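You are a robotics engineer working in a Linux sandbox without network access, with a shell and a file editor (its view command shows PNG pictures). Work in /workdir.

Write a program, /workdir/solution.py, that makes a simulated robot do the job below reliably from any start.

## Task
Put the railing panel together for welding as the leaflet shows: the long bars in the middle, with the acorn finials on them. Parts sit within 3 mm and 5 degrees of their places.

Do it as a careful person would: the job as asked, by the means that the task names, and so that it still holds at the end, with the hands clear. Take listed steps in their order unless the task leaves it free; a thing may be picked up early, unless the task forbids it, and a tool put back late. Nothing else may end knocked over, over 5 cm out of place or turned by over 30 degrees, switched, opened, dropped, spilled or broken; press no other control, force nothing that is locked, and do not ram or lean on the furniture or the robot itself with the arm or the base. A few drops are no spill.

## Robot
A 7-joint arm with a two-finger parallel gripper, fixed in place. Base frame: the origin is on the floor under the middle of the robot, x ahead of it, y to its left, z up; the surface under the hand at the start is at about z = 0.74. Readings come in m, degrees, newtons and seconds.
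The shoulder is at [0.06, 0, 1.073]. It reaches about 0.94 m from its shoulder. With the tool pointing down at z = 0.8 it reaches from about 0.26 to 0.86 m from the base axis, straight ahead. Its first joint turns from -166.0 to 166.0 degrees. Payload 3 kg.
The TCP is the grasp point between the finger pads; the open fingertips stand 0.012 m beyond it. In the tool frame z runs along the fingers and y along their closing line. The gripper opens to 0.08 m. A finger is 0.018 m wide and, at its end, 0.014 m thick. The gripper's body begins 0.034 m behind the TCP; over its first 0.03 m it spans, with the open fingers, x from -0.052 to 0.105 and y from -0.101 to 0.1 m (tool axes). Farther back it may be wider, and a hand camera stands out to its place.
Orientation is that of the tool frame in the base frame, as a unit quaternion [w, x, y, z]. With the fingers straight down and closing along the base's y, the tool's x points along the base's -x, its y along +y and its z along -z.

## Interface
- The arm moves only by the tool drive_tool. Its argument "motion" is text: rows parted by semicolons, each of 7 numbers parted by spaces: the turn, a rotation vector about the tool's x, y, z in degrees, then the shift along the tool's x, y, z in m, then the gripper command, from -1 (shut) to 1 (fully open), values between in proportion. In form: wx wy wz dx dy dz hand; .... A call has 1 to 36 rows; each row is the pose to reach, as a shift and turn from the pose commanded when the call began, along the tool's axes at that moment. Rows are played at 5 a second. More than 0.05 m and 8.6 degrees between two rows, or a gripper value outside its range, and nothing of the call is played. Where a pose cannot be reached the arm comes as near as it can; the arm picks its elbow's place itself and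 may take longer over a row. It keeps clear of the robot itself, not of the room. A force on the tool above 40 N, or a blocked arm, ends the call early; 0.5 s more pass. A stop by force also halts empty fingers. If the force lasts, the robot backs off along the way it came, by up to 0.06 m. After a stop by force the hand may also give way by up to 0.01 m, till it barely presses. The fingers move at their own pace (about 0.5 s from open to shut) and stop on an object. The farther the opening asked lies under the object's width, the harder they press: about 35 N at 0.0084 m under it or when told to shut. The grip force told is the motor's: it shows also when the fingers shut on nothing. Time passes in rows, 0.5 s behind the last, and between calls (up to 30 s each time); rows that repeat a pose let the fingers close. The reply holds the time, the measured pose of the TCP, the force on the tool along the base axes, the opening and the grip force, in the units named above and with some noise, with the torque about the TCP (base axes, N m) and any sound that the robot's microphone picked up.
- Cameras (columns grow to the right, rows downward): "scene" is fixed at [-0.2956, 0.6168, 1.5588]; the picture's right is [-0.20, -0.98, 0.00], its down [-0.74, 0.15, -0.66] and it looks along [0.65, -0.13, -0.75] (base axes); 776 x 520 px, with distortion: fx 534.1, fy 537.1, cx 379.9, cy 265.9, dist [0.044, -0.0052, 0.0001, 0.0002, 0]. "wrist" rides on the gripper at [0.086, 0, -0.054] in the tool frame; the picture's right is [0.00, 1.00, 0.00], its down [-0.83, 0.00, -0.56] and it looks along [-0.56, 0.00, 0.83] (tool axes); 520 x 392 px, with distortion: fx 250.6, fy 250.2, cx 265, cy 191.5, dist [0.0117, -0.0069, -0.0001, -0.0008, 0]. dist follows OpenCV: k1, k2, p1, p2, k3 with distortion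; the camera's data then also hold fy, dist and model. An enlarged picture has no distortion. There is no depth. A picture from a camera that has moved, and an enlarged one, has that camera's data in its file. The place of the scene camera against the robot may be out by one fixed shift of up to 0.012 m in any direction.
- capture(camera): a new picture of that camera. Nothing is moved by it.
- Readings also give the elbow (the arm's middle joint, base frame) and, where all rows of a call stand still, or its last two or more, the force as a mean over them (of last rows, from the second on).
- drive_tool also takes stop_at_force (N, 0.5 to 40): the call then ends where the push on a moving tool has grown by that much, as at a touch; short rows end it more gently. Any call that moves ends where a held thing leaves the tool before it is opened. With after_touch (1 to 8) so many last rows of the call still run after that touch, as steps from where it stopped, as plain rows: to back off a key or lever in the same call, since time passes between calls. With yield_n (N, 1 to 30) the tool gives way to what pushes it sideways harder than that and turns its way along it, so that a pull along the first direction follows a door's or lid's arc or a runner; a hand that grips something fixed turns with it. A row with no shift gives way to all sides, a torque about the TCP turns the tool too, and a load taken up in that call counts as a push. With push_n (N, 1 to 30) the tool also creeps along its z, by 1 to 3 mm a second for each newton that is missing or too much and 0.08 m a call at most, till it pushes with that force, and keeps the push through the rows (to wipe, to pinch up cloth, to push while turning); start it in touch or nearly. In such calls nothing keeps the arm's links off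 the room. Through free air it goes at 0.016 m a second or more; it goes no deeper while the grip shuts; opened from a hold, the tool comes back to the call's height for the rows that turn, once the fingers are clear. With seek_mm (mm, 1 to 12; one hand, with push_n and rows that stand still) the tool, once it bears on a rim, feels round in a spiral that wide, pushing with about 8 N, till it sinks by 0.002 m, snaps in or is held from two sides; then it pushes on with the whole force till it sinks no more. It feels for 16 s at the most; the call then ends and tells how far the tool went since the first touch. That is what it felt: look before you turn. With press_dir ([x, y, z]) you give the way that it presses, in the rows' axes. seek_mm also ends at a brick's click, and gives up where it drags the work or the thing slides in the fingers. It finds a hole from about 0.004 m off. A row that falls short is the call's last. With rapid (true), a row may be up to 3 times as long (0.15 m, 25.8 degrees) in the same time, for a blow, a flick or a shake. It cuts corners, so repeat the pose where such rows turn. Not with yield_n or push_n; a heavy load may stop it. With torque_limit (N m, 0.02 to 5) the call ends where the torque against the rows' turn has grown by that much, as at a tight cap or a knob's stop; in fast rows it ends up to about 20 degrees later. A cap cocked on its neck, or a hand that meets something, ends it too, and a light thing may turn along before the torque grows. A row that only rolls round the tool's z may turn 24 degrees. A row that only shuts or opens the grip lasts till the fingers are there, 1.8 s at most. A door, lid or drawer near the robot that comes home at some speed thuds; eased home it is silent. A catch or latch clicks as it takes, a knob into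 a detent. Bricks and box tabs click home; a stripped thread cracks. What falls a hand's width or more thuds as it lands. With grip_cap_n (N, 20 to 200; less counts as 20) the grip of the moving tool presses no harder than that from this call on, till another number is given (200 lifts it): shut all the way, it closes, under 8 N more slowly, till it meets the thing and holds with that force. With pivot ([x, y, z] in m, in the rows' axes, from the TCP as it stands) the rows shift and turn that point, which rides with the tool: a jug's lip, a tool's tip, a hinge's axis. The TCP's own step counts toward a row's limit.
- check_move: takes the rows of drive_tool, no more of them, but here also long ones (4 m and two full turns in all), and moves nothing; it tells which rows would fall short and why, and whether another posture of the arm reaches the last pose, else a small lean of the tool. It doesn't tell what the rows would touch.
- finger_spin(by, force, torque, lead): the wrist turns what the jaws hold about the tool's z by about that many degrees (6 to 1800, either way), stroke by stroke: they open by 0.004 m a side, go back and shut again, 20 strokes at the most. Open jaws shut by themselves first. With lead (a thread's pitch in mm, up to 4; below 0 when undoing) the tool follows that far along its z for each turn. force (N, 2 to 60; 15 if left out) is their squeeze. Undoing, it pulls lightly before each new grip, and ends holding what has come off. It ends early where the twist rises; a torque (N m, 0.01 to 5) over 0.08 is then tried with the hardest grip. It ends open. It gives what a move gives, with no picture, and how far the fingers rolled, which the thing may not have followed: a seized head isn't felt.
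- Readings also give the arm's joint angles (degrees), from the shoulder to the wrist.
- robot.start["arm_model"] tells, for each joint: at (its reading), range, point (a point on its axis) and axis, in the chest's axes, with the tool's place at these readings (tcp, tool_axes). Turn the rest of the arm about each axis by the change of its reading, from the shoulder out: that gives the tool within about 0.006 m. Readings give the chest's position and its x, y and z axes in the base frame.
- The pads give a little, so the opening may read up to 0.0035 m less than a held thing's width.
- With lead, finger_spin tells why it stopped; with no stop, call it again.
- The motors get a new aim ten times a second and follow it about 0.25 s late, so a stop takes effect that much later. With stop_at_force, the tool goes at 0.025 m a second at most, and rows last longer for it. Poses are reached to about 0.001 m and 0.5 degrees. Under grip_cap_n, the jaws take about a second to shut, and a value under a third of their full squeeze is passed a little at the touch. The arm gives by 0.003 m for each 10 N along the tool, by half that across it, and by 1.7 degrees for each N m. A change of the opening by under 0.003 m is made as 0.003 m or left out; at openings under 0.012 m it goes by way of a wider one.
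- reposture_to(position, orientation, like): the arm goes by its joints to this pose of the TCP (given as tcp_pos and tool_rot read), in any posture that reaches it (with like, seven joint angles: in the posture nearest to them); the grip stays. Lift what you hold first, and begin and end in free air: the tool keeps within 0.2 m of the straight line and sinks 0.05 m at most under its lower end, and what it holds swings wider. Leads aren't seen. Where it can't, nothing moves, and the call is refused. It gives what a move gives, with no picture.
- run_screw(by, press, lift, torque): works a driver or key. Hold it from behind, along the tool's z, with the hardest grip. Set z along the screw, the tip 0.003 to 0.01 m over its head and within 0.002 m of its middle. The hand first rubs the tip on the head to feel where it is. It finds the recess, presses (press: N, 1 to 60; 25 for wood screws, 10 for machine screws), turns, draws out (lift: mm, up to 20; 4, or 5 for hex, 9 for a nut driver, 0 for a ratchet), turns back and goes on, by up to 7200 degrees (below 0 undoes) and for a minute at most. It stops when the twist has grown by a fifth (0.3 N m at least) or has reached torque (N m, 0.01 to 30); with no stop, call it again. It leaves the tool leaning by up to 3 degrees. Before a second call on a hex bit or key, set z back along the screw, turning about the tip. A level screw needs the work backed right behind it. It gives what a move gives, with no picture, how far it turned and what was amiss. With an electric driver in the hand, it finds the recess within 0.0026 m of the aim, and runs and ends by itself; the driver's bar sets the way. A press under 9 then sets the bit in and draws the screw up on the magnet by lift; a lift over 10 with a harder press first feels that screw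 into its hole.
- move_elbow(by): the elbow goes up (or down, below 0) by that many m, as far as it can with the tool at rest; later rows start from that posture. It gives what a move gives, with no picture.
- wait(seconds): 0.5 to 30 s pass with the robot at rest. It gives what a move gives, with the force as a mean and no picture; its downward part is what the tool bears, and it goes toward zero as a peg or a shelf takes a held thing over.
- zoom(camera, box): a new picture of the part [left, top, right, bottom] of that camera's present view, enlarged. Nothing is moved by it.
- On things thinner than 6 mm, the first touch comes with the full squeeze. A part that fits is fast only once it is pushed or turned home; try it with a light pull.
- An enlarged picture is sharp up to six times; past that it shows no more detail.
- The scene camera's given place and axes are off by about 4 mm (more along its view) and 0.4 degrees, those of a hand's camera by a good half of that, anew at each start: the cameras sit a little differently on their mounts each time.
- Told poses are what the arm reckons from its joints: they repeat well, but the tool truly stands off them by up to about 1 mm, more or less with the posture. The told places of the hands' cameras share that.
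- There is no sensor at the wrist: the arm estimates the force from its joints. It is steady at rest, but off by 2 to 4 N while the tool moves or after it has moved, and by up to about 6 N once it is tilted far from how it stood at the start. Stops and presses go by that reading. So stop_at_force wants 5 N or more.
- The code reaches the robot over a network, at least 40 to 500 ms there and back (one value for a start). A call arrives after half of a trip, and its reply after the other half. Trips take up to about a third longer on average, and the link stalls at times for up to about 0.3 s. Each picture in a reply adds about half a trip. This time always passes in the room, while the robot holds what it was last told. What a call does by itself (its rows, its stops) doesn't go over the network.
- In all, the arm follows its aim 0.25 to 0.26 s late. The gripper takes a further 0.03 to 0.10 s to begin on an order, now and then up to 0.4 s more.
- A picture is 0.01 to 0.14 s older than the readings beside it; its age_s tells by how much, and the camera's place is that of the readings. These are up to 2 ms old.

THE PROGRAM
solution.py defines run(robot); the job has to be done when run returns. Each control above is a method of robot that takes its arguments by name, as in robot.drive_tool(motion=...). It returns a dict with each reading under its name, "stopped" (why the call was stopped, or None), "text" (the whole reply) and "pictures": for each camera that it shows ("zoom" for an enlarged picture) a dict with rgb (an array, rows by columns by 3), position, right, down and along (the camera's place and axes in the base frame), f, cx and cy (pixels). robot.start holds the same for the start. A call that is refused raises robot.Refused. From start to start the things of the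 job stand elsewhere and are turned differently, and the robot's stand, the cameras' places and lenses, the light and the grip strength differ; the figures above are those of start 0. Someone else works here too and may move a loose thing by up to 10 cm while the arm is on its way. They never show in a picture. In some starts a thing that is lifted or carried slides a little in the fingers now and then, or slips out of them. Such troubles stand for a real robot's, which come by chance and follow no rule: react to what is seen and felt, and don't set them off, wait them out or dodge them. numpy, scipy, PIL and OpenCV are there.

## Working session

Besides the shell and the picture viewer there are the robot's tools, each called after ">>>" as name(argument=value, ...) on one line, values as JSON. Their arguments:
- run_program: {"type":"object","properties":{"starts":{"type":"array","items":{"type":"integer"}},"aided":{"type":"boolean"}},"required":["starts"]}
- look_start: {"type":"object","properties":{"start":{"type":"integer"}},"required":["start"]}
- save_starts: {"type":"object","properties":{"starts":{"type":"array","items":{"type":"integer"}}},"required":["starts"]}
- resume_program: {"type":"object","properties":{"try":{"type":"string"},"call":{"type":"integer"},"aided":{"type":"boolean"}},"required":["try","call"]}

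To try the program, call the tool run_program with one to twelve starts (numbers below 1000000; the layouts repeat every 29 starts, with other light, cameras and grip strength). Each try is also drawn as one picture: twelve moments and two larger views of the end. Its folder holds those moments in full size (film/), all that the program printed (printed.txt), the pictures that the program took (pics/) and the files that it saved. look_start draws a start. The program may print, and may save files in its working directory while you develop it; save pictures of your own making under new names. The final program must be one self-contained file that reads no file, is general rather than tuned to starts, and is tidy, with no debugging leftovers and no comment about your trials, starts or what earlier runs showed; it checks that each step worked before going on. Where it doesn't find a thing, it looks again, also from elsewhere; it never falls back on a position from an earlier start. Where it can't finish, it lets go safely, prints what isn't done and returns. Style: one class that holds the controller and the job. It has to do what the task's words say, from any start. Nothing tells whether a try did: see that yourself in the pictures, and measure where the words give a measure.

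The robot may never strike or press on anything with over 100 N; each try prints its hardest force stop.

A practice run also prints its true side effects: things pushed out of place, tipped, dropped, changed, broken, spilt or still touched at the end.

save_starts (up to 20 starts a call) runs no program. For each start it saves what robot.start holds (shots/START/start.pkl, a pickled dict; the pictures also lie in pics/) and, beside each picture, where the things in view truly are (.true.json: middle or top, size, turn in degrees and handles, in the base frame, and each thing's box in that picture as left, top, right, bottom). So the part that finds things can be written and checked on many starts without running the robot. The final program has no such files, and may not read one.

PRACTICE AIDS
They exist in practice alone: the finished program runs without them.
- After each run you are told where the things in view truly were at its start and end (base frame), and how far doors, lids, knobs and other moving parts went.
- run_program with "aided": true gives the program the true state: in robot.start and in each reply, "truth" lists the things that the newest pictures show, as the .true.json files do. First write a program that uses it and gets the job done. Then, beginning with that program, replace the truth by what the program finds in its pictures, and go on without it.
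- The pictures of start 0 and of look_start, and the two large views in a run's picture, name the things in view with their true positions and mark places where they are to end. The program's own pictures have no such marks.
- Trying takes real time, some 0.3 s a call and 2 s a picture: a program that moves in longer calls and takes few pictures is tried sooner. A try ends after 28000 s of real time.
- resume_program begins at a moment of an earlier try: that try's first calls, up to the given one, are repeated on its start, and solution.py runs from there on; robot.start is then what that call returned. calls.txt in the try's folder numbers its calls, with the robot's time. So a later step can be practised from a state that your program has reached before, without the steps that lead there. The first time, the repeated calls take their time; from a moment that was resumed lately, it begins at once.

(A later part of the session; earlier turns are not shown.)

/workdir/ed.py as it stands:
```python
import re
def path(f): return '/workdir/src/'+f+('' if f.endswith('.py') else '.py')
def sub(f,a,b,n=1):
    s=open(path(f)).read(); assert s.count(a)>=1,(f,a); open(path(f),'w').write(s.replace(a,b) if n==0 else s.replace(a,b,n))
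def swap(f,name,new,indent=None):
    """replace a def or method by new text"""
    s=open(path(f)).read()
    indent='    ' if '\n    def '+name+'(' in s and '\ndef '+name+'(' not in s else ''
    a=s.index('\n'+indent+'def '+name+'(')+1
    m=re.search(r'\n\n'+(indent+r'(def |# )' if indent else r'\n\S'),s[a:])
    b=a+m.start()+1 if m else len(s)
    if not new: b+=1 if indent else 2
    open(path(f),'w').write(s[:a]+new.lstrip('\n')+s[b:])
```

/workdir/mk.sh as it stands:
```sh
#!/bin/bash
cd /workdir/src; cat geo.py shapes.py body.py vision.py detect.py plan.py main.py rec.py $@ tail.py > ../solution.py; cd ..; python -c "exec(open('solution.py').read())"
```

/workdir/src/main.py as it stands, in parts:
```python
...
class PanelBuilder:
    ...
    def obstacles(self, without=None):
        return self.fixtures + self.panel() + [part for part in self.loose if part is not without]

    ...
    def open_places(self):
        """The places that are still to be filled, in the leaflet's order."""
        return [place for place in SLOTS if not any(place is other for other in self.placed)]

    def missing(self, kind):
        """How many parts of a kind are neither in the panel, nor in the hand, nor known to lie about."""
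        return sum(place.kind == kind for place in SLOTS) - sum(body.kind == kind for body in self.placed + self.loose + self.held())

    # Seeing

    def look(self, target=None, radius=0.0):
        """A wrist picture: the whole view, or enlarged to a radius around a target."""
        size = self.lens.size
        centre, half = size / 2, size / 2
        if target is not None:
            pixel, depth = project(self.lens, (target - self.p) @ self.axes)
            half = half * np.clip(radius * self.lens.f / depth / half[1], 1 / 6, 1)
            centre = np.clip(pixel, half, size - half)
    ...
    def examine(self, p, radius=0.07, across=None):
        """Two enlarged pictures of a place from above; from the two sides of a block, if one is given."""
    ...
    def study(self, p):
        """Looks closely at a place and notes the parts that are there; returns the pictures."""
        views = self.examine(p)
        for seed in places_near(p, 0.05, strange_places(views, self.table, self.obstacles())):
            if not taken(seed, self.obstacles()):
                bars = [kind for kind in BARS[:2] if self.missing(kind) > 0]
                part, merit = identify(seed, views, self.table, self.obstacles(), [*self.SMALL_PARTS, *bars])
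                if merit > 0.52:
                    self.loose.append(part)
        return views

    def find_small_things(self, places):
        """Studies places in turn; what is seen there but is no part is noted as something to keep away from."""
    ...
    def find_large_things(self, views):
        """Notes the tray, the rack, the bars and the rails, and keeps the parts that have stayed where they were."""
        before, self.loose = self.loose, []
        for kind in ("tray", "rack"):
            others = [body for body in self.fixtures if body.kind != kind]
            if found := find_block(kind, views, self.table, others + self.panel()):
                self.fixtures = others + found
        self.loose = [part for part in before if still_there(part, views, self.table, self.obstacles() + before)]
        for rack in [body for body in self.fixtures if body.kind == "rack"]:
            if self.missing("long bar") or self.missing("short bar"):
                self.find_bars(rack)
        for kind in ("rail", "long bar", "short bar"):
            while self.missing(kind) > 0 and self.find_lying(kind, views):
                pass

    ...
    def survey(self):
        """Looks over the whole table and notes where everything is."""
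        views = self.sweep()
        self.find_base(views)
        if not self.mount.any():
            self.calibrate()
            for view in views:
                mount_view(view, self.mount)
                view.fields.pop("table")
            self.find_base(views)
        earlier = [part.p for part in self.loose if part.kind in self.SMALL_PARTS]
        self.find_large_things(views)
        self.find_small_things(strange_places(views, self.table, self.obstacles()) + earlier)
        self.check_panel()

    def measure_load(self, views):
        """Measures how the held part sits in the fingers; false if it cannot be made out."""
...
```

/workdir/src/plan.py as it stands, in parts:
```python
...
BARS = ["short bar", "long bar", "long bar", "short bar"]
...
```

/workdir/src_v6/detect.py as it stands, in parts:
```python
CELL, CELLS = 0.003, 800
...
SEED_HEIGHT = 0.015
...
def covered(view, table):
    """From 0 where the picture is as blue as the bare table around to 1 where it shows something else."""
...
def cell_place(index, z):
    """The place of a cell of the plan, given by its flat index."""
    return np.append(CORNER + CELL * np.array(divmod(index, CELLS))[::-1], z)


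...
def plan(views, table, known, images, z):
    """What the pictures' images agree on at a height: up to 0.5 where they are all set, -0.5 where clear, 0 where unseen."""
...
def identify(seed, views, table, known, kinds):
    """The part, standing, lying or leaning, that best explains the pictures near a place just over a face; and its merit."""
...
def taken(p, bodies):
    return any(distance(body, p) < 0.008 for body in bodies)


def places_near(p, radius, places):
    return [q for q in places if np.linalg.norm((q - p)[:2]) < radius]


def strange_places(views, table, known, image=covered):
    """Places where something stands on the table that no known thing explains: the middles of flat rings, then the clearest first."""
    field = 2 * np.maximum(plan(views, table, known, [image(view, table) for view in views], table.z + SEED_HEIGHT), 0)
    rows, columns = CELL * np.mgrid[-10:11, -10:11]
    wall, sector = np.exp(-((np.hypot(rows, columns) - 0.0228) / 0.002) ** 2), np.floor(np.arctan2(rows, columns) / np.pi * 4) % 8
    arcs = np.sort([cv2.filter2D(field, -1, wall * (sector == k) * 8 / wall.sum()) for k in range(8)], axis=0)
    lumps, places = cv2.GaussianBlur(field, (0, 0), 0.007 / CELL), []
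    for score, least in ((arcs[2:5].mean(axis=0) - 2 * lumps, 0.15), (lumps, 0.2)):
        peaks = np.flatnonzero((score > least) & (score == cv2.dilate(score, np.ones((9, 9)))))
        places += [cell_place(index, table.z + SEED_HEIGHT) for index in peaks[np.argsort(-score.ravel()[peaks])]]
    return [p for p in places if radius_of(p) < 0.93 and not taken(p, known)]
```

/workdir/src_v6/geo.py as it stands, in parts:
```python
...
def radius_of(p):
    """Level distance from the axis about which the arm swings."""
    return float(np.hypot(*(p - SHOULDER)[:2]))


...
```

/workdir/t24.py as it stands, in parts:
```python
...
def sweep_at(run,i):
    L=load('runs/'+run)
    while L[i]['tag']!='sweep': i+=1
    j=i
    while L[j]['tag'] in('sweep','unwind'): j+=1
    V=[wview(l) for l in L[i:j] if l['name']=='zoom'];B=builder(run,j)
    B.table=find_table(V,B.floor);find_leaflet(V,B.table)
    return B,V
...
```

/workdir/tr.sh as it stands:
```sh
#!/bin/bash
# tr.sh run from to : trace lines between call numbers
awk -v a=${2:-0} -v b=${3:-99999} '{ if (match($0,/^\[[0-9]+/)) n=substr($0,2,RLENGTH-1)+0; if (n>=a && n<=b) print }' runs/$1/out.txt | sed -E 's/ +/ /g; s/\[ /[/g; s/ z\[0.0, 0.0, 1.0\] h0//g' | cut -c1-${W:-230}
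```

View /workdir/v/a.png

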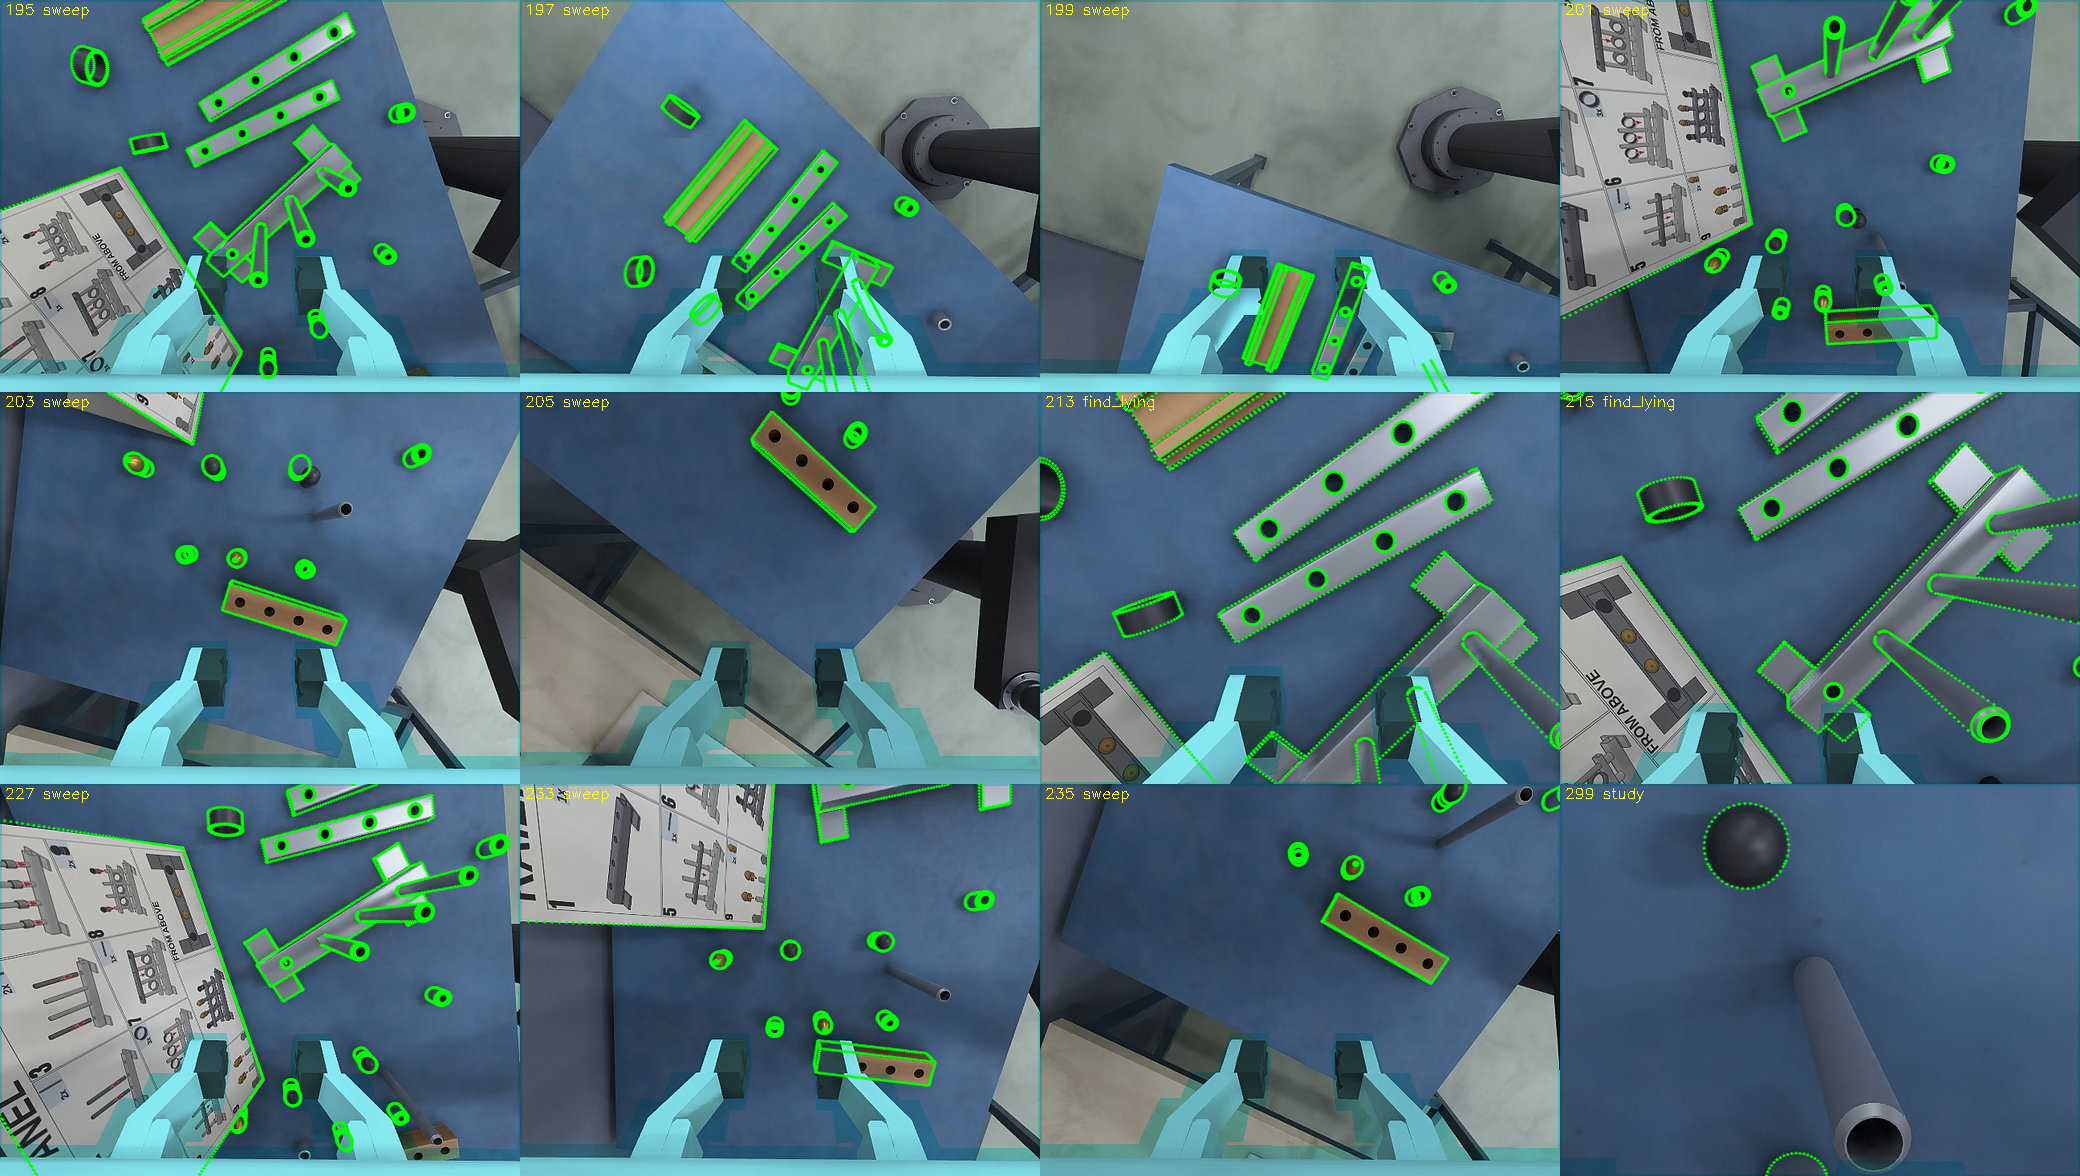

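```bash
cd /workdir && cat > t52.py <<'E'
from t24 import *
for i in (193,225,253,277):
    B,V=sweep_at('019_start89',i)
    known=[b for b in B.obstacles() if b.kind!='unknown' and not(b.kind=='short bar' and b.p[2]<.8)]
    for z in (0.015,0.05,0.1,0.14):
        field=2*np.maximum(plan(V,B.table,known,[covered(v,B.table) for v in V],B.table.z+z),0)
        blob=cv2.GaussianBlur(field,(0,0),0.007/CELL)
        pk=np.flatnonzero((blob>0.05)&(blob==cv2.dilate(blob,np.ones((9,9)))))
        print(i,z,[((cell_place(p,0)[:2]*1e3).round().tolist(),round(float(blob.ravel()[p]),2)) for p in pk[np.argsort(-blob.ravel()[pk])] if radius_of(cell_place(p,0))<.93][:6])
E
python t52.py
```

```text
193 0.015 [([426.0, 411.0], 0.72)]
193 0.05 [([426.0, 414.0], 0.55)]
193 0.1 [([414.0, 435.0], 0.28), ([366.0, 417.0], 0.25)]
193 0.14 [([414.0, 438.0], 0.58), ([369.0, 423.0], 0.4)]
225 0.015 [([246.0, 906.0], 0.21), ([225.0, 885.0], 0.17), ([126.0, 792.0], 0.12), ([144.0, 810.0], 0.11), ([369.0, 420.0], 0.11)]
225 0.05 [([369.0, 420.0], 0.25), ([222.0, 849.0], 0.25), ([252.0, 882.0], 0.19), ([132.0, 795.0], 0.14), ([174.0, 840.0], 0.13), ([195.0, 861.0], 0.13)]
225 0.1 [([369.0, 420.0], 0.37), ([216.0, 804.0], 0.22), ([261.0, 852.0], 0.15), ([129.0, 792.0], 0.1), ([288.0, 879.0], 0.09), ([171.0, 837.0], 0.08)]
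225 0.14 [([369.0, 420.0], 0.49), ([396.0, 435.0], 0.45), ([231.0, 789.0], 0.2), ([267.0, 828.0], 0.12), ([291.0, 849.0], 0.11), ([156.0, 819.0], 0.11)]
253 0.015 [([366.0, 420.0], 0.18)]
253 0.05 [([366.0, 420.0], 0.25), ([276.0, 582.0], 0.06)]
253 0.1 [([369.0, 420.0], 0.4)]
253 0.14 [([369.0, 423.0], 0.56)]
277 0.015 [([369.0, 420.0], 0.26), ([183.0, 837.0], 0.18), ([156.0, 810.0], 0.09), ([243.0, 900.0], 0.06)]
277 0.05 [([369.0, 420.0], 0.3), ([189.0, 822.0], 0.17), ([147.0, 780.0], 0.08)]
277 0.1 [([369.0, 423.0], 0.52), ([198.0, 801.0], 0.14), ([168.0, 768.0], 0.06)]
277 0.14 [([372.0, 426.0], 0.57), ([201.0, 777.0], 0.14), ([174.0, 750.0], 0.07)]
```

```bash
cd /workdir && python - <<'E'
from ed import *
sub('detect','''def strange_places(views, table, known, image=covered):
    """Places where something stands on the table that no known thing explains: the middles of flat rings, then the clearest first."""
    field = 2 * np.maximum(plan(views, table, known, [image(view, table) for view in views], table.z + SEED_HEIGHT), 0)''',
'''def strange_places(views, table, known, image=covered, height=SEED_HEIGHT):
    """Places where something unknown stands on the table up to a height: the middles of flat rings, then the clearest first."""
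    field = 2 * np.maximum(plan(views, table, known, [image(view, table) for view in views], table.z + height), 0)''')
sub('main','''        views = self.examine(p)
        for seed in places_near(p, 0.05, strange_places(views, self.table, self.obstacles())):
            if not taken(seed, self.obstacles()):
                bars = [kind for kind in BARS[:2] if self.missing(kind) > 0]
                part, merit = identify(seed, views, self.table, self.obstacles(), [*self.SMALL_PARTS, *bars])
''','''        views = self.examine(p)
        for seed in places_near(p, 0.05, strange_places(views, self.table, self.obstacles())) + [p] * bool(self.missing_bars()):
            if not taken(seed, self.obstacles()):
                part, merit = identify(seed, views, self.table, self.obstacles(), [*self.SMALL_PARTS, *self.missing_bars()])
''')
sub('main','''    # Seeing
''','''    def missing_bars(self):
        return [kind for kind in ("long bar", "short bar") if self.missing(kind) > 0]

    # Seeing
''')
sub('main','''            if self.missing("long bar") or self.missing("short bar"):
''','''            if self.missing_bars():
''')
sub('main','''        self.find_small_things(strange_places(views, self.table, self.obstacles()) + earlier)
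''','''        self.find_small_things(strange_places(views, self.table, self.obstacles()) + earlier)
        if self.missing_bars():
            self.find_small_things(strange_places(views, self.table, self.obstacles(), height=0.13))
''')
E
W=200 ./tr.sh 019_start26 330 432; cat t43.py; python t43.py 2>&1 | tail -40
```

```text
[331 694s] study [507. 669. 754.8] ['sleeve [503.9 666.8 752.3]'] [0.8]
[331 694s] survey cpu 87 missing {} ['leaflet', 'tray', 'rack', [99.0, 903.0]] base [497.9 424.8 740.6] z[0.0, 0.0, 1.0] h51
 rail 669 261; rail 868 137; ring 578 331; ball 376 487; ball 355 581; acorn 364 674; acorn 291 451; ring 443 159; ring 624 46; sleev 504 667
[331 694s] ===== sleeve 0.099
[331 694s] pick sleeve [503.9 666.8 752.3] att [0. 45. -0.] grip [-2.1 0. 6.1] rel [-54.4 45. -0. ] 0.003 0.022
[337 706s] feel True [0.2 0.3 0. ] [1.9, 1.0, 0.5]
[339 709s] gripped 0.0238 [0.83, 0.83, 0.75, 0.75]
[343 716s] base [0. 0.2 -1.2] 0.02 tips [0.1 -0.3 0. ] [0.79, 0.8]
[347 721s] load [-0.4 0.3 0.8] [-0. -0.8 -0. ] True 0.73
[347 721s] release [-54.3 45.8 0. ] 0.003 0.0221
[349 730s] feel True [0.3 0.1 0.4] [0.7, -1.1, -0.4]
[356 741s] misfit sleeve 0.31 [0.66, 0.64] [-0.4 -0.5 0.7] [-0. -0.1 0. ]
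[356 741s] ===== rail 0.0
[356 741s] pick rail [669. 260.8 747.3] z[0.0, 0.0, 1.0] h24 att [203.7 0. -0. ] grip [0. 0. 7.2] rel [230.7 0. -0. ] 0.003 0.071
[362 754s] feel True [-0.3 -0.2 0.5] [1.3, 0.4, 1.0]
[364 757s] gripped 0.0299 [1.0, 1.0, 0.93, 0.93]
[366 760s] base [0. -0.7 0.3] -0.02 tips [-0.3 0.2 0. ] [0.89, 0.76, 0.77, 0.8, 0.79]
[368 764s] load [-0.7 -0.6 0.3] [0. -0.4 0.2] True 0.83
[368 764s] release [230.9 0.4 -0. ] 0.003 0.0708
[370 769s] feel True [0.2 0.9 0. ] [1.7, 0.0, -3.4]
[371 769s] load [1. 0.2 -1.2] [0.1 -1.2 -0.1] True 0.77
[378 783s] misfit rail 0.34 [0.81, 0.82] [-0.5 -0.9 0.1] [0. 0. 0.]
[378 783s] ===== ring 0.0
[378 783s] pick ring [624.1 45.8 763.8] z[-0.42, 0.91, 0.0] h115 att [205. -0. -0.] grip [-13. 26.5 0. ] rel [230.6 -10. 0. ] 0.0015 0.013
[384 796s] feel True [-0.5 0.2 -0.1] [1.9, -0.1, 2.2]
[386 799s] gripped 0.0198 [0.91, 0.91, 0.91, 0.91]
[391 807s] load [-0. -0.2 -0.2] [-0.3 -0.3 0. ] True 0.88
[391 807s] base [0.1 -0.1 -0.4] -0.02 tips [0. 0. 0.] [0.75, 0.71, 0.0]
[391 807s] release [230.6 -9.7 0.3] 0.0015 0.013
[393 815s] feel True [0. 0.1 -0.3] [0.8, 0.4, 1.6]
[400 828s] misfit ring 0.37 [0.71, 0.71] [-0.6 0.2 0.9] [0. -0. -0.]
[400 828s] ===== ring -0.066
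[400 828s] pick ring [443.3 158.6 763.8] z[-0.31, 0.95, 0.0] h108 att [198. 10. -0.] grip [-13. 21. 0.] rel [50.6 5. -0. ] 0.003 0.011
[406 841s] feel True [0.2 -0.7 0.2] [2.2, 0.8, 1.0]
[408 844s] gripped 0.0198 [0.94, 0.94, 0.95, 0.95]
[413 855s] load [-0.7 1.1 0.2] [-0.8 0.1 0.1] True 0.83
[413 855s] base [-0.4 -0.2 0.2] 0.03 tips [0. 0. 0.] [0.63, 0.0, 0.71]
[413 855s] release [50.8 4.9 0.8] 0.003 0.0109
[415 864s] feel True [0.2 0.1 -0.3] [2.5, 1.0, -0.4]
[422 876s] misfit ring 0.17 [0.72, 0.72] [-0. 0. 0.5] [-0. -0. -0.7]
[422 876s] ===== ring 0.066
[422 876s] pick ring [578. 331.1 763.8] z[1.0, 0.01, 0.0] h1 att [-89.5 -5. 0. ] grip [13. 21. 0.] rel [230.6 15. 0. ] 0.003 0.006
[428 888s] feel True [0.3 0.2 0.7] [0.9, -0.3, 2.5]
[430 891s] gripped 0.0198 [0.91, 0.91, 0.8, 0.71]
import re,glob,sys
for f in sorted(sum((glob.glob('runs/%s_*/out.txt'%r) for r in sys.argv[1:]),[])):
    last={}
    for l in open(f):
        l=re.sub(r' +',' ',l.strip())
        for k in ('release','feel','load','base','====='):
            if '] '+k in l: last[k]=l.split(k,1)[1]
        if 'misfit ring' in l and 'inf' not in l:
            print(f[5:16],last['====='][5:],'|',last['release'],'|',last['load'].split('True')[0],'|',last['feel'],'|',l.split('] ',2)[2])
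```

```bash
cd /workdir && W=200 ./tr.sh 019_start26 430 475;  python t43.py 019 2>&1 | cut -c1-220
```

```text
[430 891s] gripped 0.0198 [0.91, 0.91, 0.8, 0.71]
[434 897s] load [-1.7 -0.4 1.5] [0.1 -4.9 -0. ] True 0.85
[434 897s] base [0.3 0.2 0.5] 0.01 tips [0. 0. 0.] [0.72, 0.66, 0.0]
[434 897s] release [230.6 14.9 -0.1] 0.003 0.0042
[436 906s] feel True [0.4 0.6 -0.4] [2.5, 0.8, 1.6]
[443 919s] misfit ring 2.57 [0.19, 0.7] [-0. -7.7 0.1] [0. -0. -7.2]
[443 919s] pick ring [545.9 470.4 840. ] z[0.69, -0.73, 0.0] h43 att [241.5 -5. 0. ] grip [-13. 26.5 0. ] rel [230.7 5. 0. ] 0.003 0.006
[448 934s] feel True [-0.2 0.2 -0.1] [2.4, 0.7, 0.6]
[450 937s] gripped 0.0198 [0.88, 0.88, 0.82, 0.82]
[453 940s] load [-0.5 0.1 1. ] [-0.8 0.1 0.1] True 0.87
[453 940s] base [0.3 0.5 -0.6] 0.01 tips [0. 0. 0.] [0.76, 0.69, 0.0]
[453 940s] release [230.8 4.9 0.8] 0.003 0.0047
[455 948s] feel True [0.2 0.3 -0.3] [2.1, 0.3, 0.4]
[462 960s] misfit ring 0.27 [0.66, 0.66] [0.3 0.2 0.7] [0. 0. -0.4]
[462 960s] ===== rail 0.0
[462 960s] push rail [867.7 136.8 747.3] z[0.0, 0.0, 1.0] h102
[462 960s] plan None
Setback: the hand cannot get at the rail.
019_start10  0.0 |  [229.4 -10. 0.2] 0.0015 0.0129 |  [-0.1 0.2 0. ] [-0.2 0. 0. ]  |  True [-0.1 0.3 0.3] [-2.1, -0.1, 0.0] | [-0.5 0.2 0.4] [-0. -0. 0.2]
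019_start10  -0.066 |  [49.5 15.9 0.1] 0.0015 0.0063 |  [ 1.5 -0. 0.1] [-0.1 -0.9 0. ]  |  True [ 0.3 0.3 -0.2] [-1.0, 1.8, 0.6] | [ 1.4 -0.4 0.6] [ 0. -0. -0.1]
019_start10  0.066 |  [229.5 14.5 0.2] 0.003 0.0063 |  [ 0.1 0.3 -0.2] [-0.2 0.5 0. ]  |  True [0.5 0.5 0. ] [-0.9, 1.6, 0.6] | [-0.6 -0.6 0.2] [-0. -0. 0.3]
019_start25  0.0 |  [ 35. -10.1 -0.3] 0.0015 0.0129 |  [ 0.1 -0.7 0.1] [ 0.3 0.1 -0. ]  |  True [ 0.3 0.1 -0.1] [-0.8, 0.3, 0.6] | [ 1.3 -1.2 0.6] [-0. -0. 1.6]
019_start25  -0.066 |  [35. 5. -0.1] 0.003 0.011 |  [ 0.1 -0.1 0.3] [ 0.1 -0. -0. ]  |  True [0.1 0.2 0.1] [-1.3, 1.1, 0.1] | [0.3 0.1 1.1] [-0. 0. -0.1]
019_start25  0.066 |  [215.1 14.5 -0. ] 0.003 0.0054 |  [-0.5 0.2 0.7] [0. 0.5 0. ]  |  True [ 0.4 0.3 -0. ] [-1.2, -1.1, 0.6] | [-1. 0.2 0.1] [ 0. 0. -0.5]
019_start26  0.0 |  [230.6 -9.7 0.3] 0.0015 0.013 |  [-0. -0.2 -0.2] [-0.3 -0.3 0. ]  |  True [ 0. 0.1 -0.3] [0.8, 0.4, 1.6] | [-0.6 0.2 0.9] [ 0. -0. -0.]
019_start26  -0.066 |  [50.8 4.9 0.8] 0.003 0.0109 |  [-0.7 1.1 0.2] [-0.8 0.1 0.1]  |  True [ 0.2 0.1 -0.3] [2.5, 1.0, -0.4] | [-0. 0. 0.5] [-0. -0. -0.7]
019_start26  0.066 |  [230.6 14.9 -0.1] 0.003 0.0042 |  [-1.7 -0.4 1.5] [ 0.1 -4.9 -0. ]  |  True [ 0.4 0.6 -0.4] [2.5, 0.8, 1.6] | [-0. -7.7 0.1] [ 0. -0. -7.2]
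019_start26  0.066 |  [230.8 4.9 0.8] 0.003 0.0047 |  [-0.5 0.1 1. ] [-0.8 0.1 0.1]  |  True [ 0.2 0.3 -0.3] [2.1, 0.3, 0.4] | [0.3 0.2 0.7] [ 0. 0. -0.4]
019_start27  0.0 |  [-85.3 -10. -0.4] 0.003 0.0159 |  [-0.4 -0.1 0.2] [ 0.4 -0. -0. ]  |  True [ 0.3 -0.6 -0.5] [-1.2, -0.3, -0.8] | [-0.2 -0.6 0.5] [-0. 0. 0.2]
019_start27  -0.066 |  [94.6 14.8 0. ] 0.003 0.0038 |  [-1.2 -0.1 1.8] [-0. 0.2 -0. ]  |  True [ 0.1 -0.4 -0.6] [2.1, -1.4, -1.2] | [ 1.1 -0.4 -0.1] [ 0. 0. -0.1]
019_start27  0.066 |  [-85.2 14.6 0.2] 0.003 0.005 |  [-1.2 0. 0.9] [-0.2 0.4 0. ]  |  True [ 0.4 -0.1 0.5] [-0.7, -2.0, -0.7] | [ 1.5 -0.6 -0.2] [ 0. -0. 0.1]
019_start28  0.0 |  [-59.6 -10. 0. ] 0.0015 0.0129 |  [ 0.5 -0.3 0.1] [-0. 0. -0.]  |  True [0.6 0.4 0.1] [0.3, -0.7, 1.9] | [ 1.3 -1. 1.2] [ 0. 0. -0.2]
019_start28  -0.066 |  [120.4 14.1 -0.1] 0.003 0.0072 |  [ 0.6 -0. -0.2] [ 0.1 0.9 -0. ]  |  True [0.5 0.2 0.2] [-0.6, 1.3, 0.1] | [-0.5 -0.5 0.8] [ 0. -0. 0.4]
019_start28  0.066 |  [-59.5 14.2 0.2] 0.003 0.0066 |  [ 0.2 -0.6 0.1] [-0.2 0.8 -0. ]  |  True [-0.3 -0.1 -0.6] [-0.5, 1.1, 1.9] | [ 1.3 -0. 0.5] [-0. 0. -0.6]
019_start89  0.0 |  [242.7 -10. 0.3] 0.0015 0.0131 |  [-0.2 0.4 -0.3] [-0.3 0. 0. ]  |  True [ 0.4 0.2 -0.1] [-0.2, -0.7, 0.9] | [-0.7 -0.8 0.1] [ 0. -0. -0.3]
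019_start89  -0.066 |  [242.7 -19.6 0.1] 0.003 0.0129 |  [-0.5 0.1 -0.1] [ 0.1 -0.2 0. ]  |  True [0.6 0. 0.4] [0.0, 0.1, 0.7] | [-0.2 -0.8 0.3] [-0. 0. -0.1]
019_start89  0.066 |  [242.8 15.2 0.2] 0.003 0.003 |  [-0.3 0. 2.8] [-0.2 -0.2 0. ]  |  True [ 0.7 -0.1 -0.5] [0.8, -1.4, 1.2] | [-0.7 -1.4 0.1] [-0. -0. -0.2]
019_start92  0.0 |  [-44.8 -10.2 0.4] 0.0015 0.0126 |  [ 0.3 -0.1 0.6] [-0.4 0.2 0. ]  |  True [-0.4 0.4 -0. ] [0.0, 0.7, -1.5] | [ 2. -0.2 0.1] [ 0. 0. -0.4]
019_start92  -0.066 |  [135.3 15.1 0.2] 0.003 0.0035 |  [-1.4 0.1 2.2] [-0.2 -0.1 -0. ]  |  True [-0.2 0.2 -0.4] [-0.5, -0.8, -2.3] | [1.3 0. 0.4] [-0. 0. -0.1]
019_start92  0.066 |  [-44.7 15.3 0.3] 0.003 0.0061 |  [-0. -0.8 -0.1] [-0.3 -0.3 -0. ]  |  True [ 0.1 0.2 -0.4] [-0.4, 0.1, -0.9] | [-0.2 0.7 -0. ] [ 0. -0. -0.]
019_start95  0.0 |  [234.4 -10. -0.1] 0.0015 0.0126 |  [ 0.2 -0.4 0.3] [ 0.1 -0. -0. ]  |  True [ 0.3 0.2 -0.4] [0.8, 1.2, 3.0] | [-0.8 -1.9 0.6] [ 0. 0. -1.8]
019_start95  -0.066 |  [234.3 -15.2 0.4] 0.003 0.0161 |  [ 0.7 -0.2 -0.1] [-0.4 0.2 0. ]  |  True [0.3 0.1 0.1] [0.8, -0.1, -0.4] | [-0.5 -0.7 0.9] [ 0. 0. -0.2]
019_start95  0.066 |  [234.6 14.5 0.3] 0.003 0.006 |  [0.8 0.2 0.1] [-0.3 0.5 0. ]  |  True [-0.4 0.4 -0.2] [1.3, 0.8, 2.4] | [0.5 0.1 0.3] [ 0. -0. 0.5]
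```

```bash
cd /workdir && ./mk.sh; cat sm.sh
```

```text
#!/bin/bash
# sm.sh run : short summary
for d in runs/$1_start*; do echo "$d $(grep -h 'thuds' $d/out.txt | cut -d' ' -f3-) rings: $(grep 'misfit ring' $d/out.txt | sed -E 's/ +/ /g; s/\[ /[/g' | awk '{printf "%s(%s) ",$5,$9}') max other: $(grep 'misfit' $d/out.txt | grep -v ring | sed -E 's/.*misfit [a-z ]+ ([0-9.inf]+) \[.*/\1/' | sort -g | tail -2 | xargs)"; done
```

>>> run_program(starts=[15,16,17,18,19,55])

```text
start 15: the program ran to its end; ended at 1099 s after 560 calls; force stops 0; side effects: rail finial2 is still touched; picture: runs/021_start15/film.png
truly, at the start (base frame, m): railing base middle [0.481, 0.289, 0.758], turned -109.0 degrees; short round bar middle [0.127, 0.559, 0.82], turned -45.0 degrees; spacer sleeve middle [0.007, 0.511, 0.752], turned 161.0 degrees; ball finial middle [0.179, 0.426, 0.763], turned -115.0 degrees; long round bar middle [0.233, 0.665, 0.834], turned -45.0 degrees; spacer sleeve middle [0.299, 0.524, 0.752], turned -151.0 degrees; acorn finial middle [0.174, 0.71, 0.764], turned -50.0 degrees; long round bar middle [0.163, 0.594, 0.834], turned -45.0 degrees; spacer sleeve middle [0.343, 0.464, 0.752], turned 110.0 degrees; acorn finial middle [0.488, 0.564, 0.764], turned 120.0 degrees; short round bar middle [0.198, 0.629, 0.82], turned -45.0 degrees; spacer sleeve middle [0.258, 0.273, 0.752], turned 58.0 degrees; ball finial middle [0.556, 0.51, 0.763], turned -106.0 degrees; drilled rail middle [0.594, -0.058, 0.747], turned -36.0 degrees; drilled rail middle [0.776, 0.306, 0.747], turned 47.0 degrees; tube ring middle [0.524, 0.095, 0.764], turned 32.0 degrees
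truly, at the end (base frame, m): railing base middle [0.482, 0.289, 0.758], turned -109.0 degrees; short round bar middle [0.45, 0.194, 0.825], turned -112.0 degrees; spacer sleeve middle [0.493, 0.319, 0.788], turned 24.0 degrees; ball finial middle [0.513, 0.382, 0.909], turned -119.0 degrees; long round bar middle [0.471, 0.257, 0.839], turned -52.0 degrees; spacer sleeve middle [0.471, 0.257, 0.788], turned 142.0 degrees; acorn finial middle [0.174, 0.71, 0.764], turned -50.0 degrees; long round bar middle [0.492, 0.319, 0.839], turned 55.0 degrees; spacer sleeve middle [0.513, 0.383, 0.788], turned 128.0 degrees; acorn finial middle [0.472, 0.256, 1.273], turned 117.0 degrees; short round bar middle [0.513, 0.382, 0.825], turned -110.0 degrees; spacer sleeve middle [0.45, 0.194, 0.788], turned -18.0 degrees; ball finial middle [0.449, 0.194, 0.909], turned -109.0 degrees; drilled rail middle [0.481, 0.287, 0.872], turned 72.0 degrees; drilled rail middle [0.482, 0.288, 0.808], turned 71.0 degrees; tube ring middle [0.503, 0.351, 0.84], turned 71.0 degrees
in.
Setback: there is no spot to put the acorn finial down.
Setback: there is no spot to put the acorn finial down.
Setback: there is no spot to put the acorn finial down.
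Setback: there is no spot to put the acorn finial down.
Setback: there is no spot to put the acorn finial down.
Setback: there is no spot to put the acorn finial down.
Setback: there is no spot to put the acorn finial down.
Setback: there is no spot to put the acorn finial down.
Setback: there is no spot to put the acorn finial down.
Setback: there is no spot to put the acorn finial down.
Not done: acorn finial, acorn finial

start 16: the program ran to its end; ended at 1215 s after 511 calls; force stops 0; side effects: none; picture: runs/021_start16/film.png
truly, at the start (base frame, m): railing base middle [0.408, 0.398, 0.758], turned 125.0 degrees; short round bar middle [0.163, 0.665, 0.82], turned -45.0 degrees; spacer sleeve middle [0.415, 0.759, 0.752], turned -33.0 degrees; ball finial middle [0.306, 0.603, 0.763], turned 71.0 degrees; long round bar middle [0.269, 0.771, 0.834], turned -45.0 degrees; spacer sleeve middle [0.166, 0.842, 0.752], turned 49.0 degrees; acorn finial middle [0.596, 0.532, 0.764], turned -140.0 degrees; long round bar middle [0.198, 0.7, 0.834], turned -45.0 degrees; spacer sleeve middle [0.561, 0.477, 0.752], turned 87.0 degrees; acorn finial middle [0.342, 0.67, 0.764], turned -115.0 degrees; short round bar middle [0.233, 0.735, 0.82], turned -45.0 degrees; spacer sleeve middle [0.259, 0.57, 0.752], turned 101.0 degrees; ball finial middle [0.494, 0.596, 0.763], turned -108.0 degrees; drilled rail middle [0.568, 0.235, 0.747], turned 33.0 degrees; drilled rail middle [0.73, 0.264, 0.747], turned 55.0 degrees; tube ring middle [0.871, 0.193, 0.764], turned 170.0 degrees
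truly, at the end (base frame, m): railing base middle [0.408, 0.398, 0.758], turned 125.0 degrees; short round bar middle [0.351, 0.479, 0.825], turned -54.0 degrees; ball finial middle [0.306, 0.603, 0.763], turned 71.0 degrees; spacer sleeve middle [0.352, 0.479, 0.788], turned -114.0 degrees; acorn finial middle [0.596, 0.532, 0.764], turned -140.0 degrees; long round bar middle [0.427, 0.372, 0.838], turned -41.0 degrees; acorn finial middle [0.342, 0.67, 0.764], turned -115.0 degrees; ball finial middle [0.494, 0.596, 0.763], turned -108.0 degrees; drilled rail middle [0.408, 0.398, 0.808], turned 125.0 degrees; tube ring middle [0.906, 0.283, 0.764], turned 116.0 degrees
Setback: the short bar slipped out of the fingers.
Setback: the sleeve is not where it was.
Setback: the hand cannot get at the ring.
Setback: the hand cannot get at the ring.
Setback: the hand cannot get at the ring.
Setback: the hand cannot get at the ring.
Setback: the hand cannot get at the ring.
Setback: the hand cannot get at the ring.
Setback: the hand cannot get at the ring.
Setback: the hand cannot get at the ring.
Not done: ring, rail, ball finial, ball finial, acorn finial, acorn finial

start 17: the program ran to its end; ended at 984 s after 366 calls; force stops 0; side effects: none; picture: runs/021_start17/film.png
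truly, at the start (base frame, m): railing base middle [0.509, 0.435, 0.758], turned 154.0 degrees; short round bar middle [0.127, 0.629, 0.82], turned -45.0 degrees; spacer sleeve middle [0.088, 0.558, 0.752], turned -60.0 degrees; ball finial middle [0.068, 0.681, 0.763], turned 132.0 degrees; long round bar middle [0.233, 0.735, 0.834], turned -45.0 degrees; spacer sleeve middle [0.21, 0.55, 0.752], turned -65.0 degrees; acorn finial middle [0.17, 0.787, 0.764], turned -62.0 degrees; long round bar middle [0.163, 0.665, 0.834], turned -45.0 degrees; spacer sleeve middle [0.317, 0.687, 0.752], turned 127.0 degrees; acorn finial middle [0.474, 0.705, 0.764], turned 57.0 degrees; short round bar middle [0.198, 0.7, 0.82], turned -45.0 degrees; spacer sleeve middle [0.271, 0.344, 0.752], turned 90.0 degrees; ball finial middle [0.385, 0.745, 0.763], turned -100.0 degrees; drilled rail middle [0.44, 0.26, 0.747], turned 133.0 degrees; drilled rail middle [0.625, 0.21, 0.747], turned 44.0 degrees; tube ring middle [0.732, 0.365, 0.764], turned -142.0 degrees
truly, at the end (base frame, m): railing base middle [0.509, 0.435, 0.758], turned 154.0 degrees; short round bar middle [0.598, 0.392, 0.824], turned -25.0 degrees; spacer sleeve middle [0.101, 0.52, 0.752], turned -58.0 degrees; ball finial middle [0.068, 0.681, 0.763], turned 132.0 degrees; long round bar middle [0.479, 0.449, 0.838], turned -41.0 degrees; spacer sleeve middle [0.21, 0.55, 0.752], turned -65.0 degrees; acorn finial middle [0.17, 0.787, 0.764], turned -62.0 degrees; long round bar middle [0.539, 0.421, 0.838], turned -41.0 degrees; spacer sleeve middle [0.318, 0.666, 0.752], turned 135.0 degrees; acorn finial middle [0.474, 0.705, 0.764], turned 57.0 degrees; short round bar middle [0.419, 0.478,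 0.824], turned -26.0 degrees; spacer sleeve middle [0.598, 0.393, 0.788], turned -26.0 degrees; ball finial middle [0.385, 0.745, 0.763], turned -100.0 degrees; drilled rail middle [0.44, 0.26, 0.747], turned 133.0 degrees; drilled rail middle [0.625, 0.21, 0.747], turned 44.0 degrees; tube ring middle [0.732, 0.365, 0.764], turned -142.0 degrees
Setback: the hand cannot get at the sleeve.
Setback: the hand cannot get at the sleeve.
Setback: the hand cannot get at the sleeve.
Setback: the hand cannot get at the sleeve.
Setback: the hand cannot get at the sleeve.
Setback: the hand cannot get at the sleeve.
Setback: the hand cannot get at the sleeve.
Setback: the hand cannot get at the sleeve.
Not done: sleeve, sleeve, sleeve, rail, ring, ring, ring, rail, ball finial, ball finial, acorn finial, acorn finial

start 18: the program ran to its end; ended at 856 s after 489 calls; force stops 0; side effects: none; picture: runs/021_start18/film.png
truly, at the start (base frame, m): railing base middle [0.475, 0.272, 0.758], turned -47.0 degrees; short round bar middle [0.163, 0.523, 0.82], turned -45.0 degrees; spacer sleeve middle [0.279, 0.262, 0.752], turned -32.0 degrees; ball finial middle [0.478, 0.494, 0.763], turned 139.0 degrees; long round bar middle [0.269, 0.629, 0.834], turned -45.0 degrees; spacer sleeve middle [0.361, 0.466, 0.752], turned -16.0 degrees; acorn finial middle [0.623, 0.276, 0.764], turned -4.0 degrees; long round bar middle [0.198, 0.559, 0.834], turned -45.0 degrees; spacer sleeve middle [0.137, 0.389, 0.752], turned -24.0 degrees; acorn finial middle [0.39, 0.546, 0.764], turned 11.0 degrees; short round bar middle [0.233, 0.594, 0.82], turned -45.0 degrees; spacer sleeve middle [0.558, 0.34, 0.752], turned -83.0 degrees; ball finial middle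 [0.545, 0.452, 0.763], turned -130.0 degrees; drilled rail middle [0.568, -0.048, 0.747], turned 131.0 degrees; drilled rail middle [0.858, -0.009, 0.747], turned 77.0 degrees; tube ring middle [0.755, 0.238, 0.764], turned -9.0 degrees
truly, at the end (base frame, m): railing base middle [0.475, 0.272, 0.758], turned -47.0 degrees; short round bar middle [0.409, 0.344, 0.825], turned -48.0 degrees; spacer sleeve middle [0.498, 0.248, 0.788], turned -94.0 degrees; ball finial middle [0.41, 0.344, 0.909], turned 138.0 degrees; long round bar middle [0.454, 0.296, 0.839], turned -47.0 degrees; spacer sleeve middle [0.453, 0.296, 0.788], turned -139.0 degrees; acorn finial middle [0.454, 0.295, 0.938], turned 69.0 degrees; long round bar middle [0.498, 0.247, 0.839], turned -47.0 degrees; spacer sleeve middle [0.543, 0.199, 0.788], turned -56.0 degrees; acorn finial middle [0.499, 0.247, 0.938], turned 9.0 degrees; short round bar middle [0.543, 0.198, 0.825], turned -48.0 degrees; spacer sleeve middle [0.408, 0.344, 0.788], turned -161.0 degrees; ball finial middle [0.544, 0.198, 0.909], turned -132.0 degrees; drilled rail middle [0.475, 0.272, 0.808], turned 133.0 degrees; drilled rail middle [0.476, 0.27, 0.872], turned 133.0 degrees; tube ring middle [0.52, 0.224, 0.84], turned -48.0 degrees

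start 19: the program ran to its end; ended at 1519 s after 643 calls; force stops 0; side effects: none; picture: runs/021_start19/film.png
truly, at the start (base frame, m): railing base middle [0.465, 0.286, 0.758], turned 154.0 degrees; short round bar middle [0.233, 0.523, 0.82], turned -45.0 degrees; spacer sleeve middle [0.392, 0.731, 0.752], turned -63.0 degrees; ball finial middle [0.636, 0.46, 0.763], turned -9.0 degrees; long round bar middle [0.339, 0.629, 0.834], turned -45.0 degrees; spacer sleeve middle [0.199, 0.427, 0.752], turned -57.0 degrees; acorn finial middle [0.608, 0.41, 0.764], turned 139.0 degrees; long round bar middle [0.269, 0.559, 0.834], turned -45.0 degrees; spacer sleeve middle [0.507, 0.693, 0.752], turned -36.0 degrees; acorn finial middle [0.457, 0.72, 0.764], turned 150.0 degrees; short round bar middle [0.304, 0.594, 0.82], turned -45.0 degrees; spacer sleeve middle [0.402, 0.642, 0.752], turned 26.0 degrees; ball finial middle [0.426, 0.583, 0.763], turned -151.0 degrees; drilled rail middle [0.74, 0.184, 0.747], turned 43.0 degrees; drilled rail middle [0.818, -0.06, 0.747], turned 45.0 degrees; tube ring middle [0.602, 0.012, 0.764], turned -138.0 degrees
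truly, at the end (base frame, m): railing base middle [0.465, 0.286, 0.758], turned 154.0 degrees; short round bar middle [0.377, 0.329, 0.824], turned -26.0 degrees; spacer sleeve middle [0.494, 0.271, 0.788], turned 150.0 degrees; ball finial middle [0.377, 0.33, 0.909], turned -20.0 degrees; long round bar middle [0.436, 0.3, 0.838], turned -40.0 degrees; spacer sleeve middle [0.554, 0.241, 0.788], turned 142.0 degrees; acorn finial middle [0.495, 0.271, 0.938], turned 143.0 degrees; long round bar middle [0.495, 0.271, 0.838], turned -40.0 degrees; spacer sleeve middle [0.376, 0.33, 0.788], turned -169.0 degrees; acorn finial middle [0.536, 0.752, 0.764], turned 151.0 degrees; short round bar middle [0.554, 0.242, 0.824], turned -116.0 degrees; spacer sleeve middle [0.437, 0.3, 0.788], turned -60.0 degrees; ball finial middle [0.555, 0.242, 0.909], turned -162.0 degrees; drilled rail middle [0.465, 0.285, 0.808], turned -26.0 degrees; drilled rail middle [0.466, 0.286, 0.872], turned -26.0 degrees; tube ring middle [0.405, 0.315, 0.84], turned -27.0 degrees
Setback: something new lies next to the sleeve.
Setback: the hand cannot get at the acorn finial.
Setback: the hand cannot get at the acorn finial.
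Setback: the hand cannot get at the acorn finial.
Setback: the hand cannot get at the acorn finial.
Setback: the hand cannot get at the acorn finial.
Setback: the hand cannot get at the acorn finial.
Setback: the hand cannot get at the acorn finial.
Setback: the hand cannot get at the acorn finial.
Not done: acorn finial

start 55: the program ran to its end; ended at 945 s after 519 calls; force stops 0; side effects: none; picture: runs/021_start55/film.png
truly, at the start (base frame, m): railing base middle [0.499, 0.425, 0.758], turned -129.0 degrees; short round bar middle [0.163, 0.594, 0.82], turned -45.0 degrees; spacer sleeve middle [0.429, 0.637, 0.752], turned 146.0 degrees; ball finial middle [0.356, 0.582, 0.763], turned 171.0 degrees; long round bar middle [0.269, 0.7, 0.834], turned -45.0 degrees; spacer sleeve middle [0.381, 0.265, 0.752], turned 166.0 degrees; acorn finial middle [0.292, 0.451, 0.764], turned -86.0 degrees; long round bar middle [0.198, 0.629, 0.834], turned -45.0 degrees; spacer sleeve middle [0.148, 0.451, 0.752], turned -138.0 degrees; acorn finial middle [0.365, 0.675, 0.764], turned -159.0 degrees; short round bar middle [0.233, 0.665, 0.82], turned -45.0 degrees; spacer sleeve middle [0.215, 0.49, 0.752], turned 167.0 degrees; ball finial middle [0.377, 0.488, 0.763], turned 118.0 degrees; drilled rail middle [0.868, 0.137, 0.747], turned 102.0 degrees; drilled rail middle [0.669, 0.261, 0.747], turned 24.0 degrees; tube ring middle [0.624, 0.046, 0.764], turned 25.0 degrees
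truly, at the end (base frame, m): railing base middle [0.499, 0.425, 0.758], turned -129.0 degrees; short round bar middle [0.436, 0.348, 0.824], turned -40.0 degrees; spacer sleeve middle [0.562, 0.501, 0.788], turned -119.0 degrees; ball finial middle [0.436, 0.348, 0.909], turned 177.0 degrees; long round bar middle [0.519, 0.45, 0.838], turned -40.0 degrees; spacer sleeve middle [0.519, 0.45, 0.788], turned 173.0 degrees; acorn finial middle [0.52, 0.45, 0.938], turned -80.0 degrees; long round bar middle [0.478, 0.399, 0.838], turned -39.0 degrees; spacer sleeve middle [0.436, 0.348, 0.788], turned 62.0 degrees; acorn finial middle [0.478, 0.4, 0.938], turned -153.0 degrees; short round bar middle [0.561, 0.502, 0.824], turned -40.0 degrees; spacer sleeve middle [0.477, 0.399, 0.788], turned -127.0 degrees; ball finial middle [0.562, 0.501, 0.909], turned 123.0 degrees; drilled rail middle [0.498, 0.425, 0.872], turned 51.0 degrees; drilled rail middle [0.498, 0.425, 0.808], turned 50.0 degrees; tube ring middle [0.498, 0.424, 0.84], turned 51.0 degrees
```

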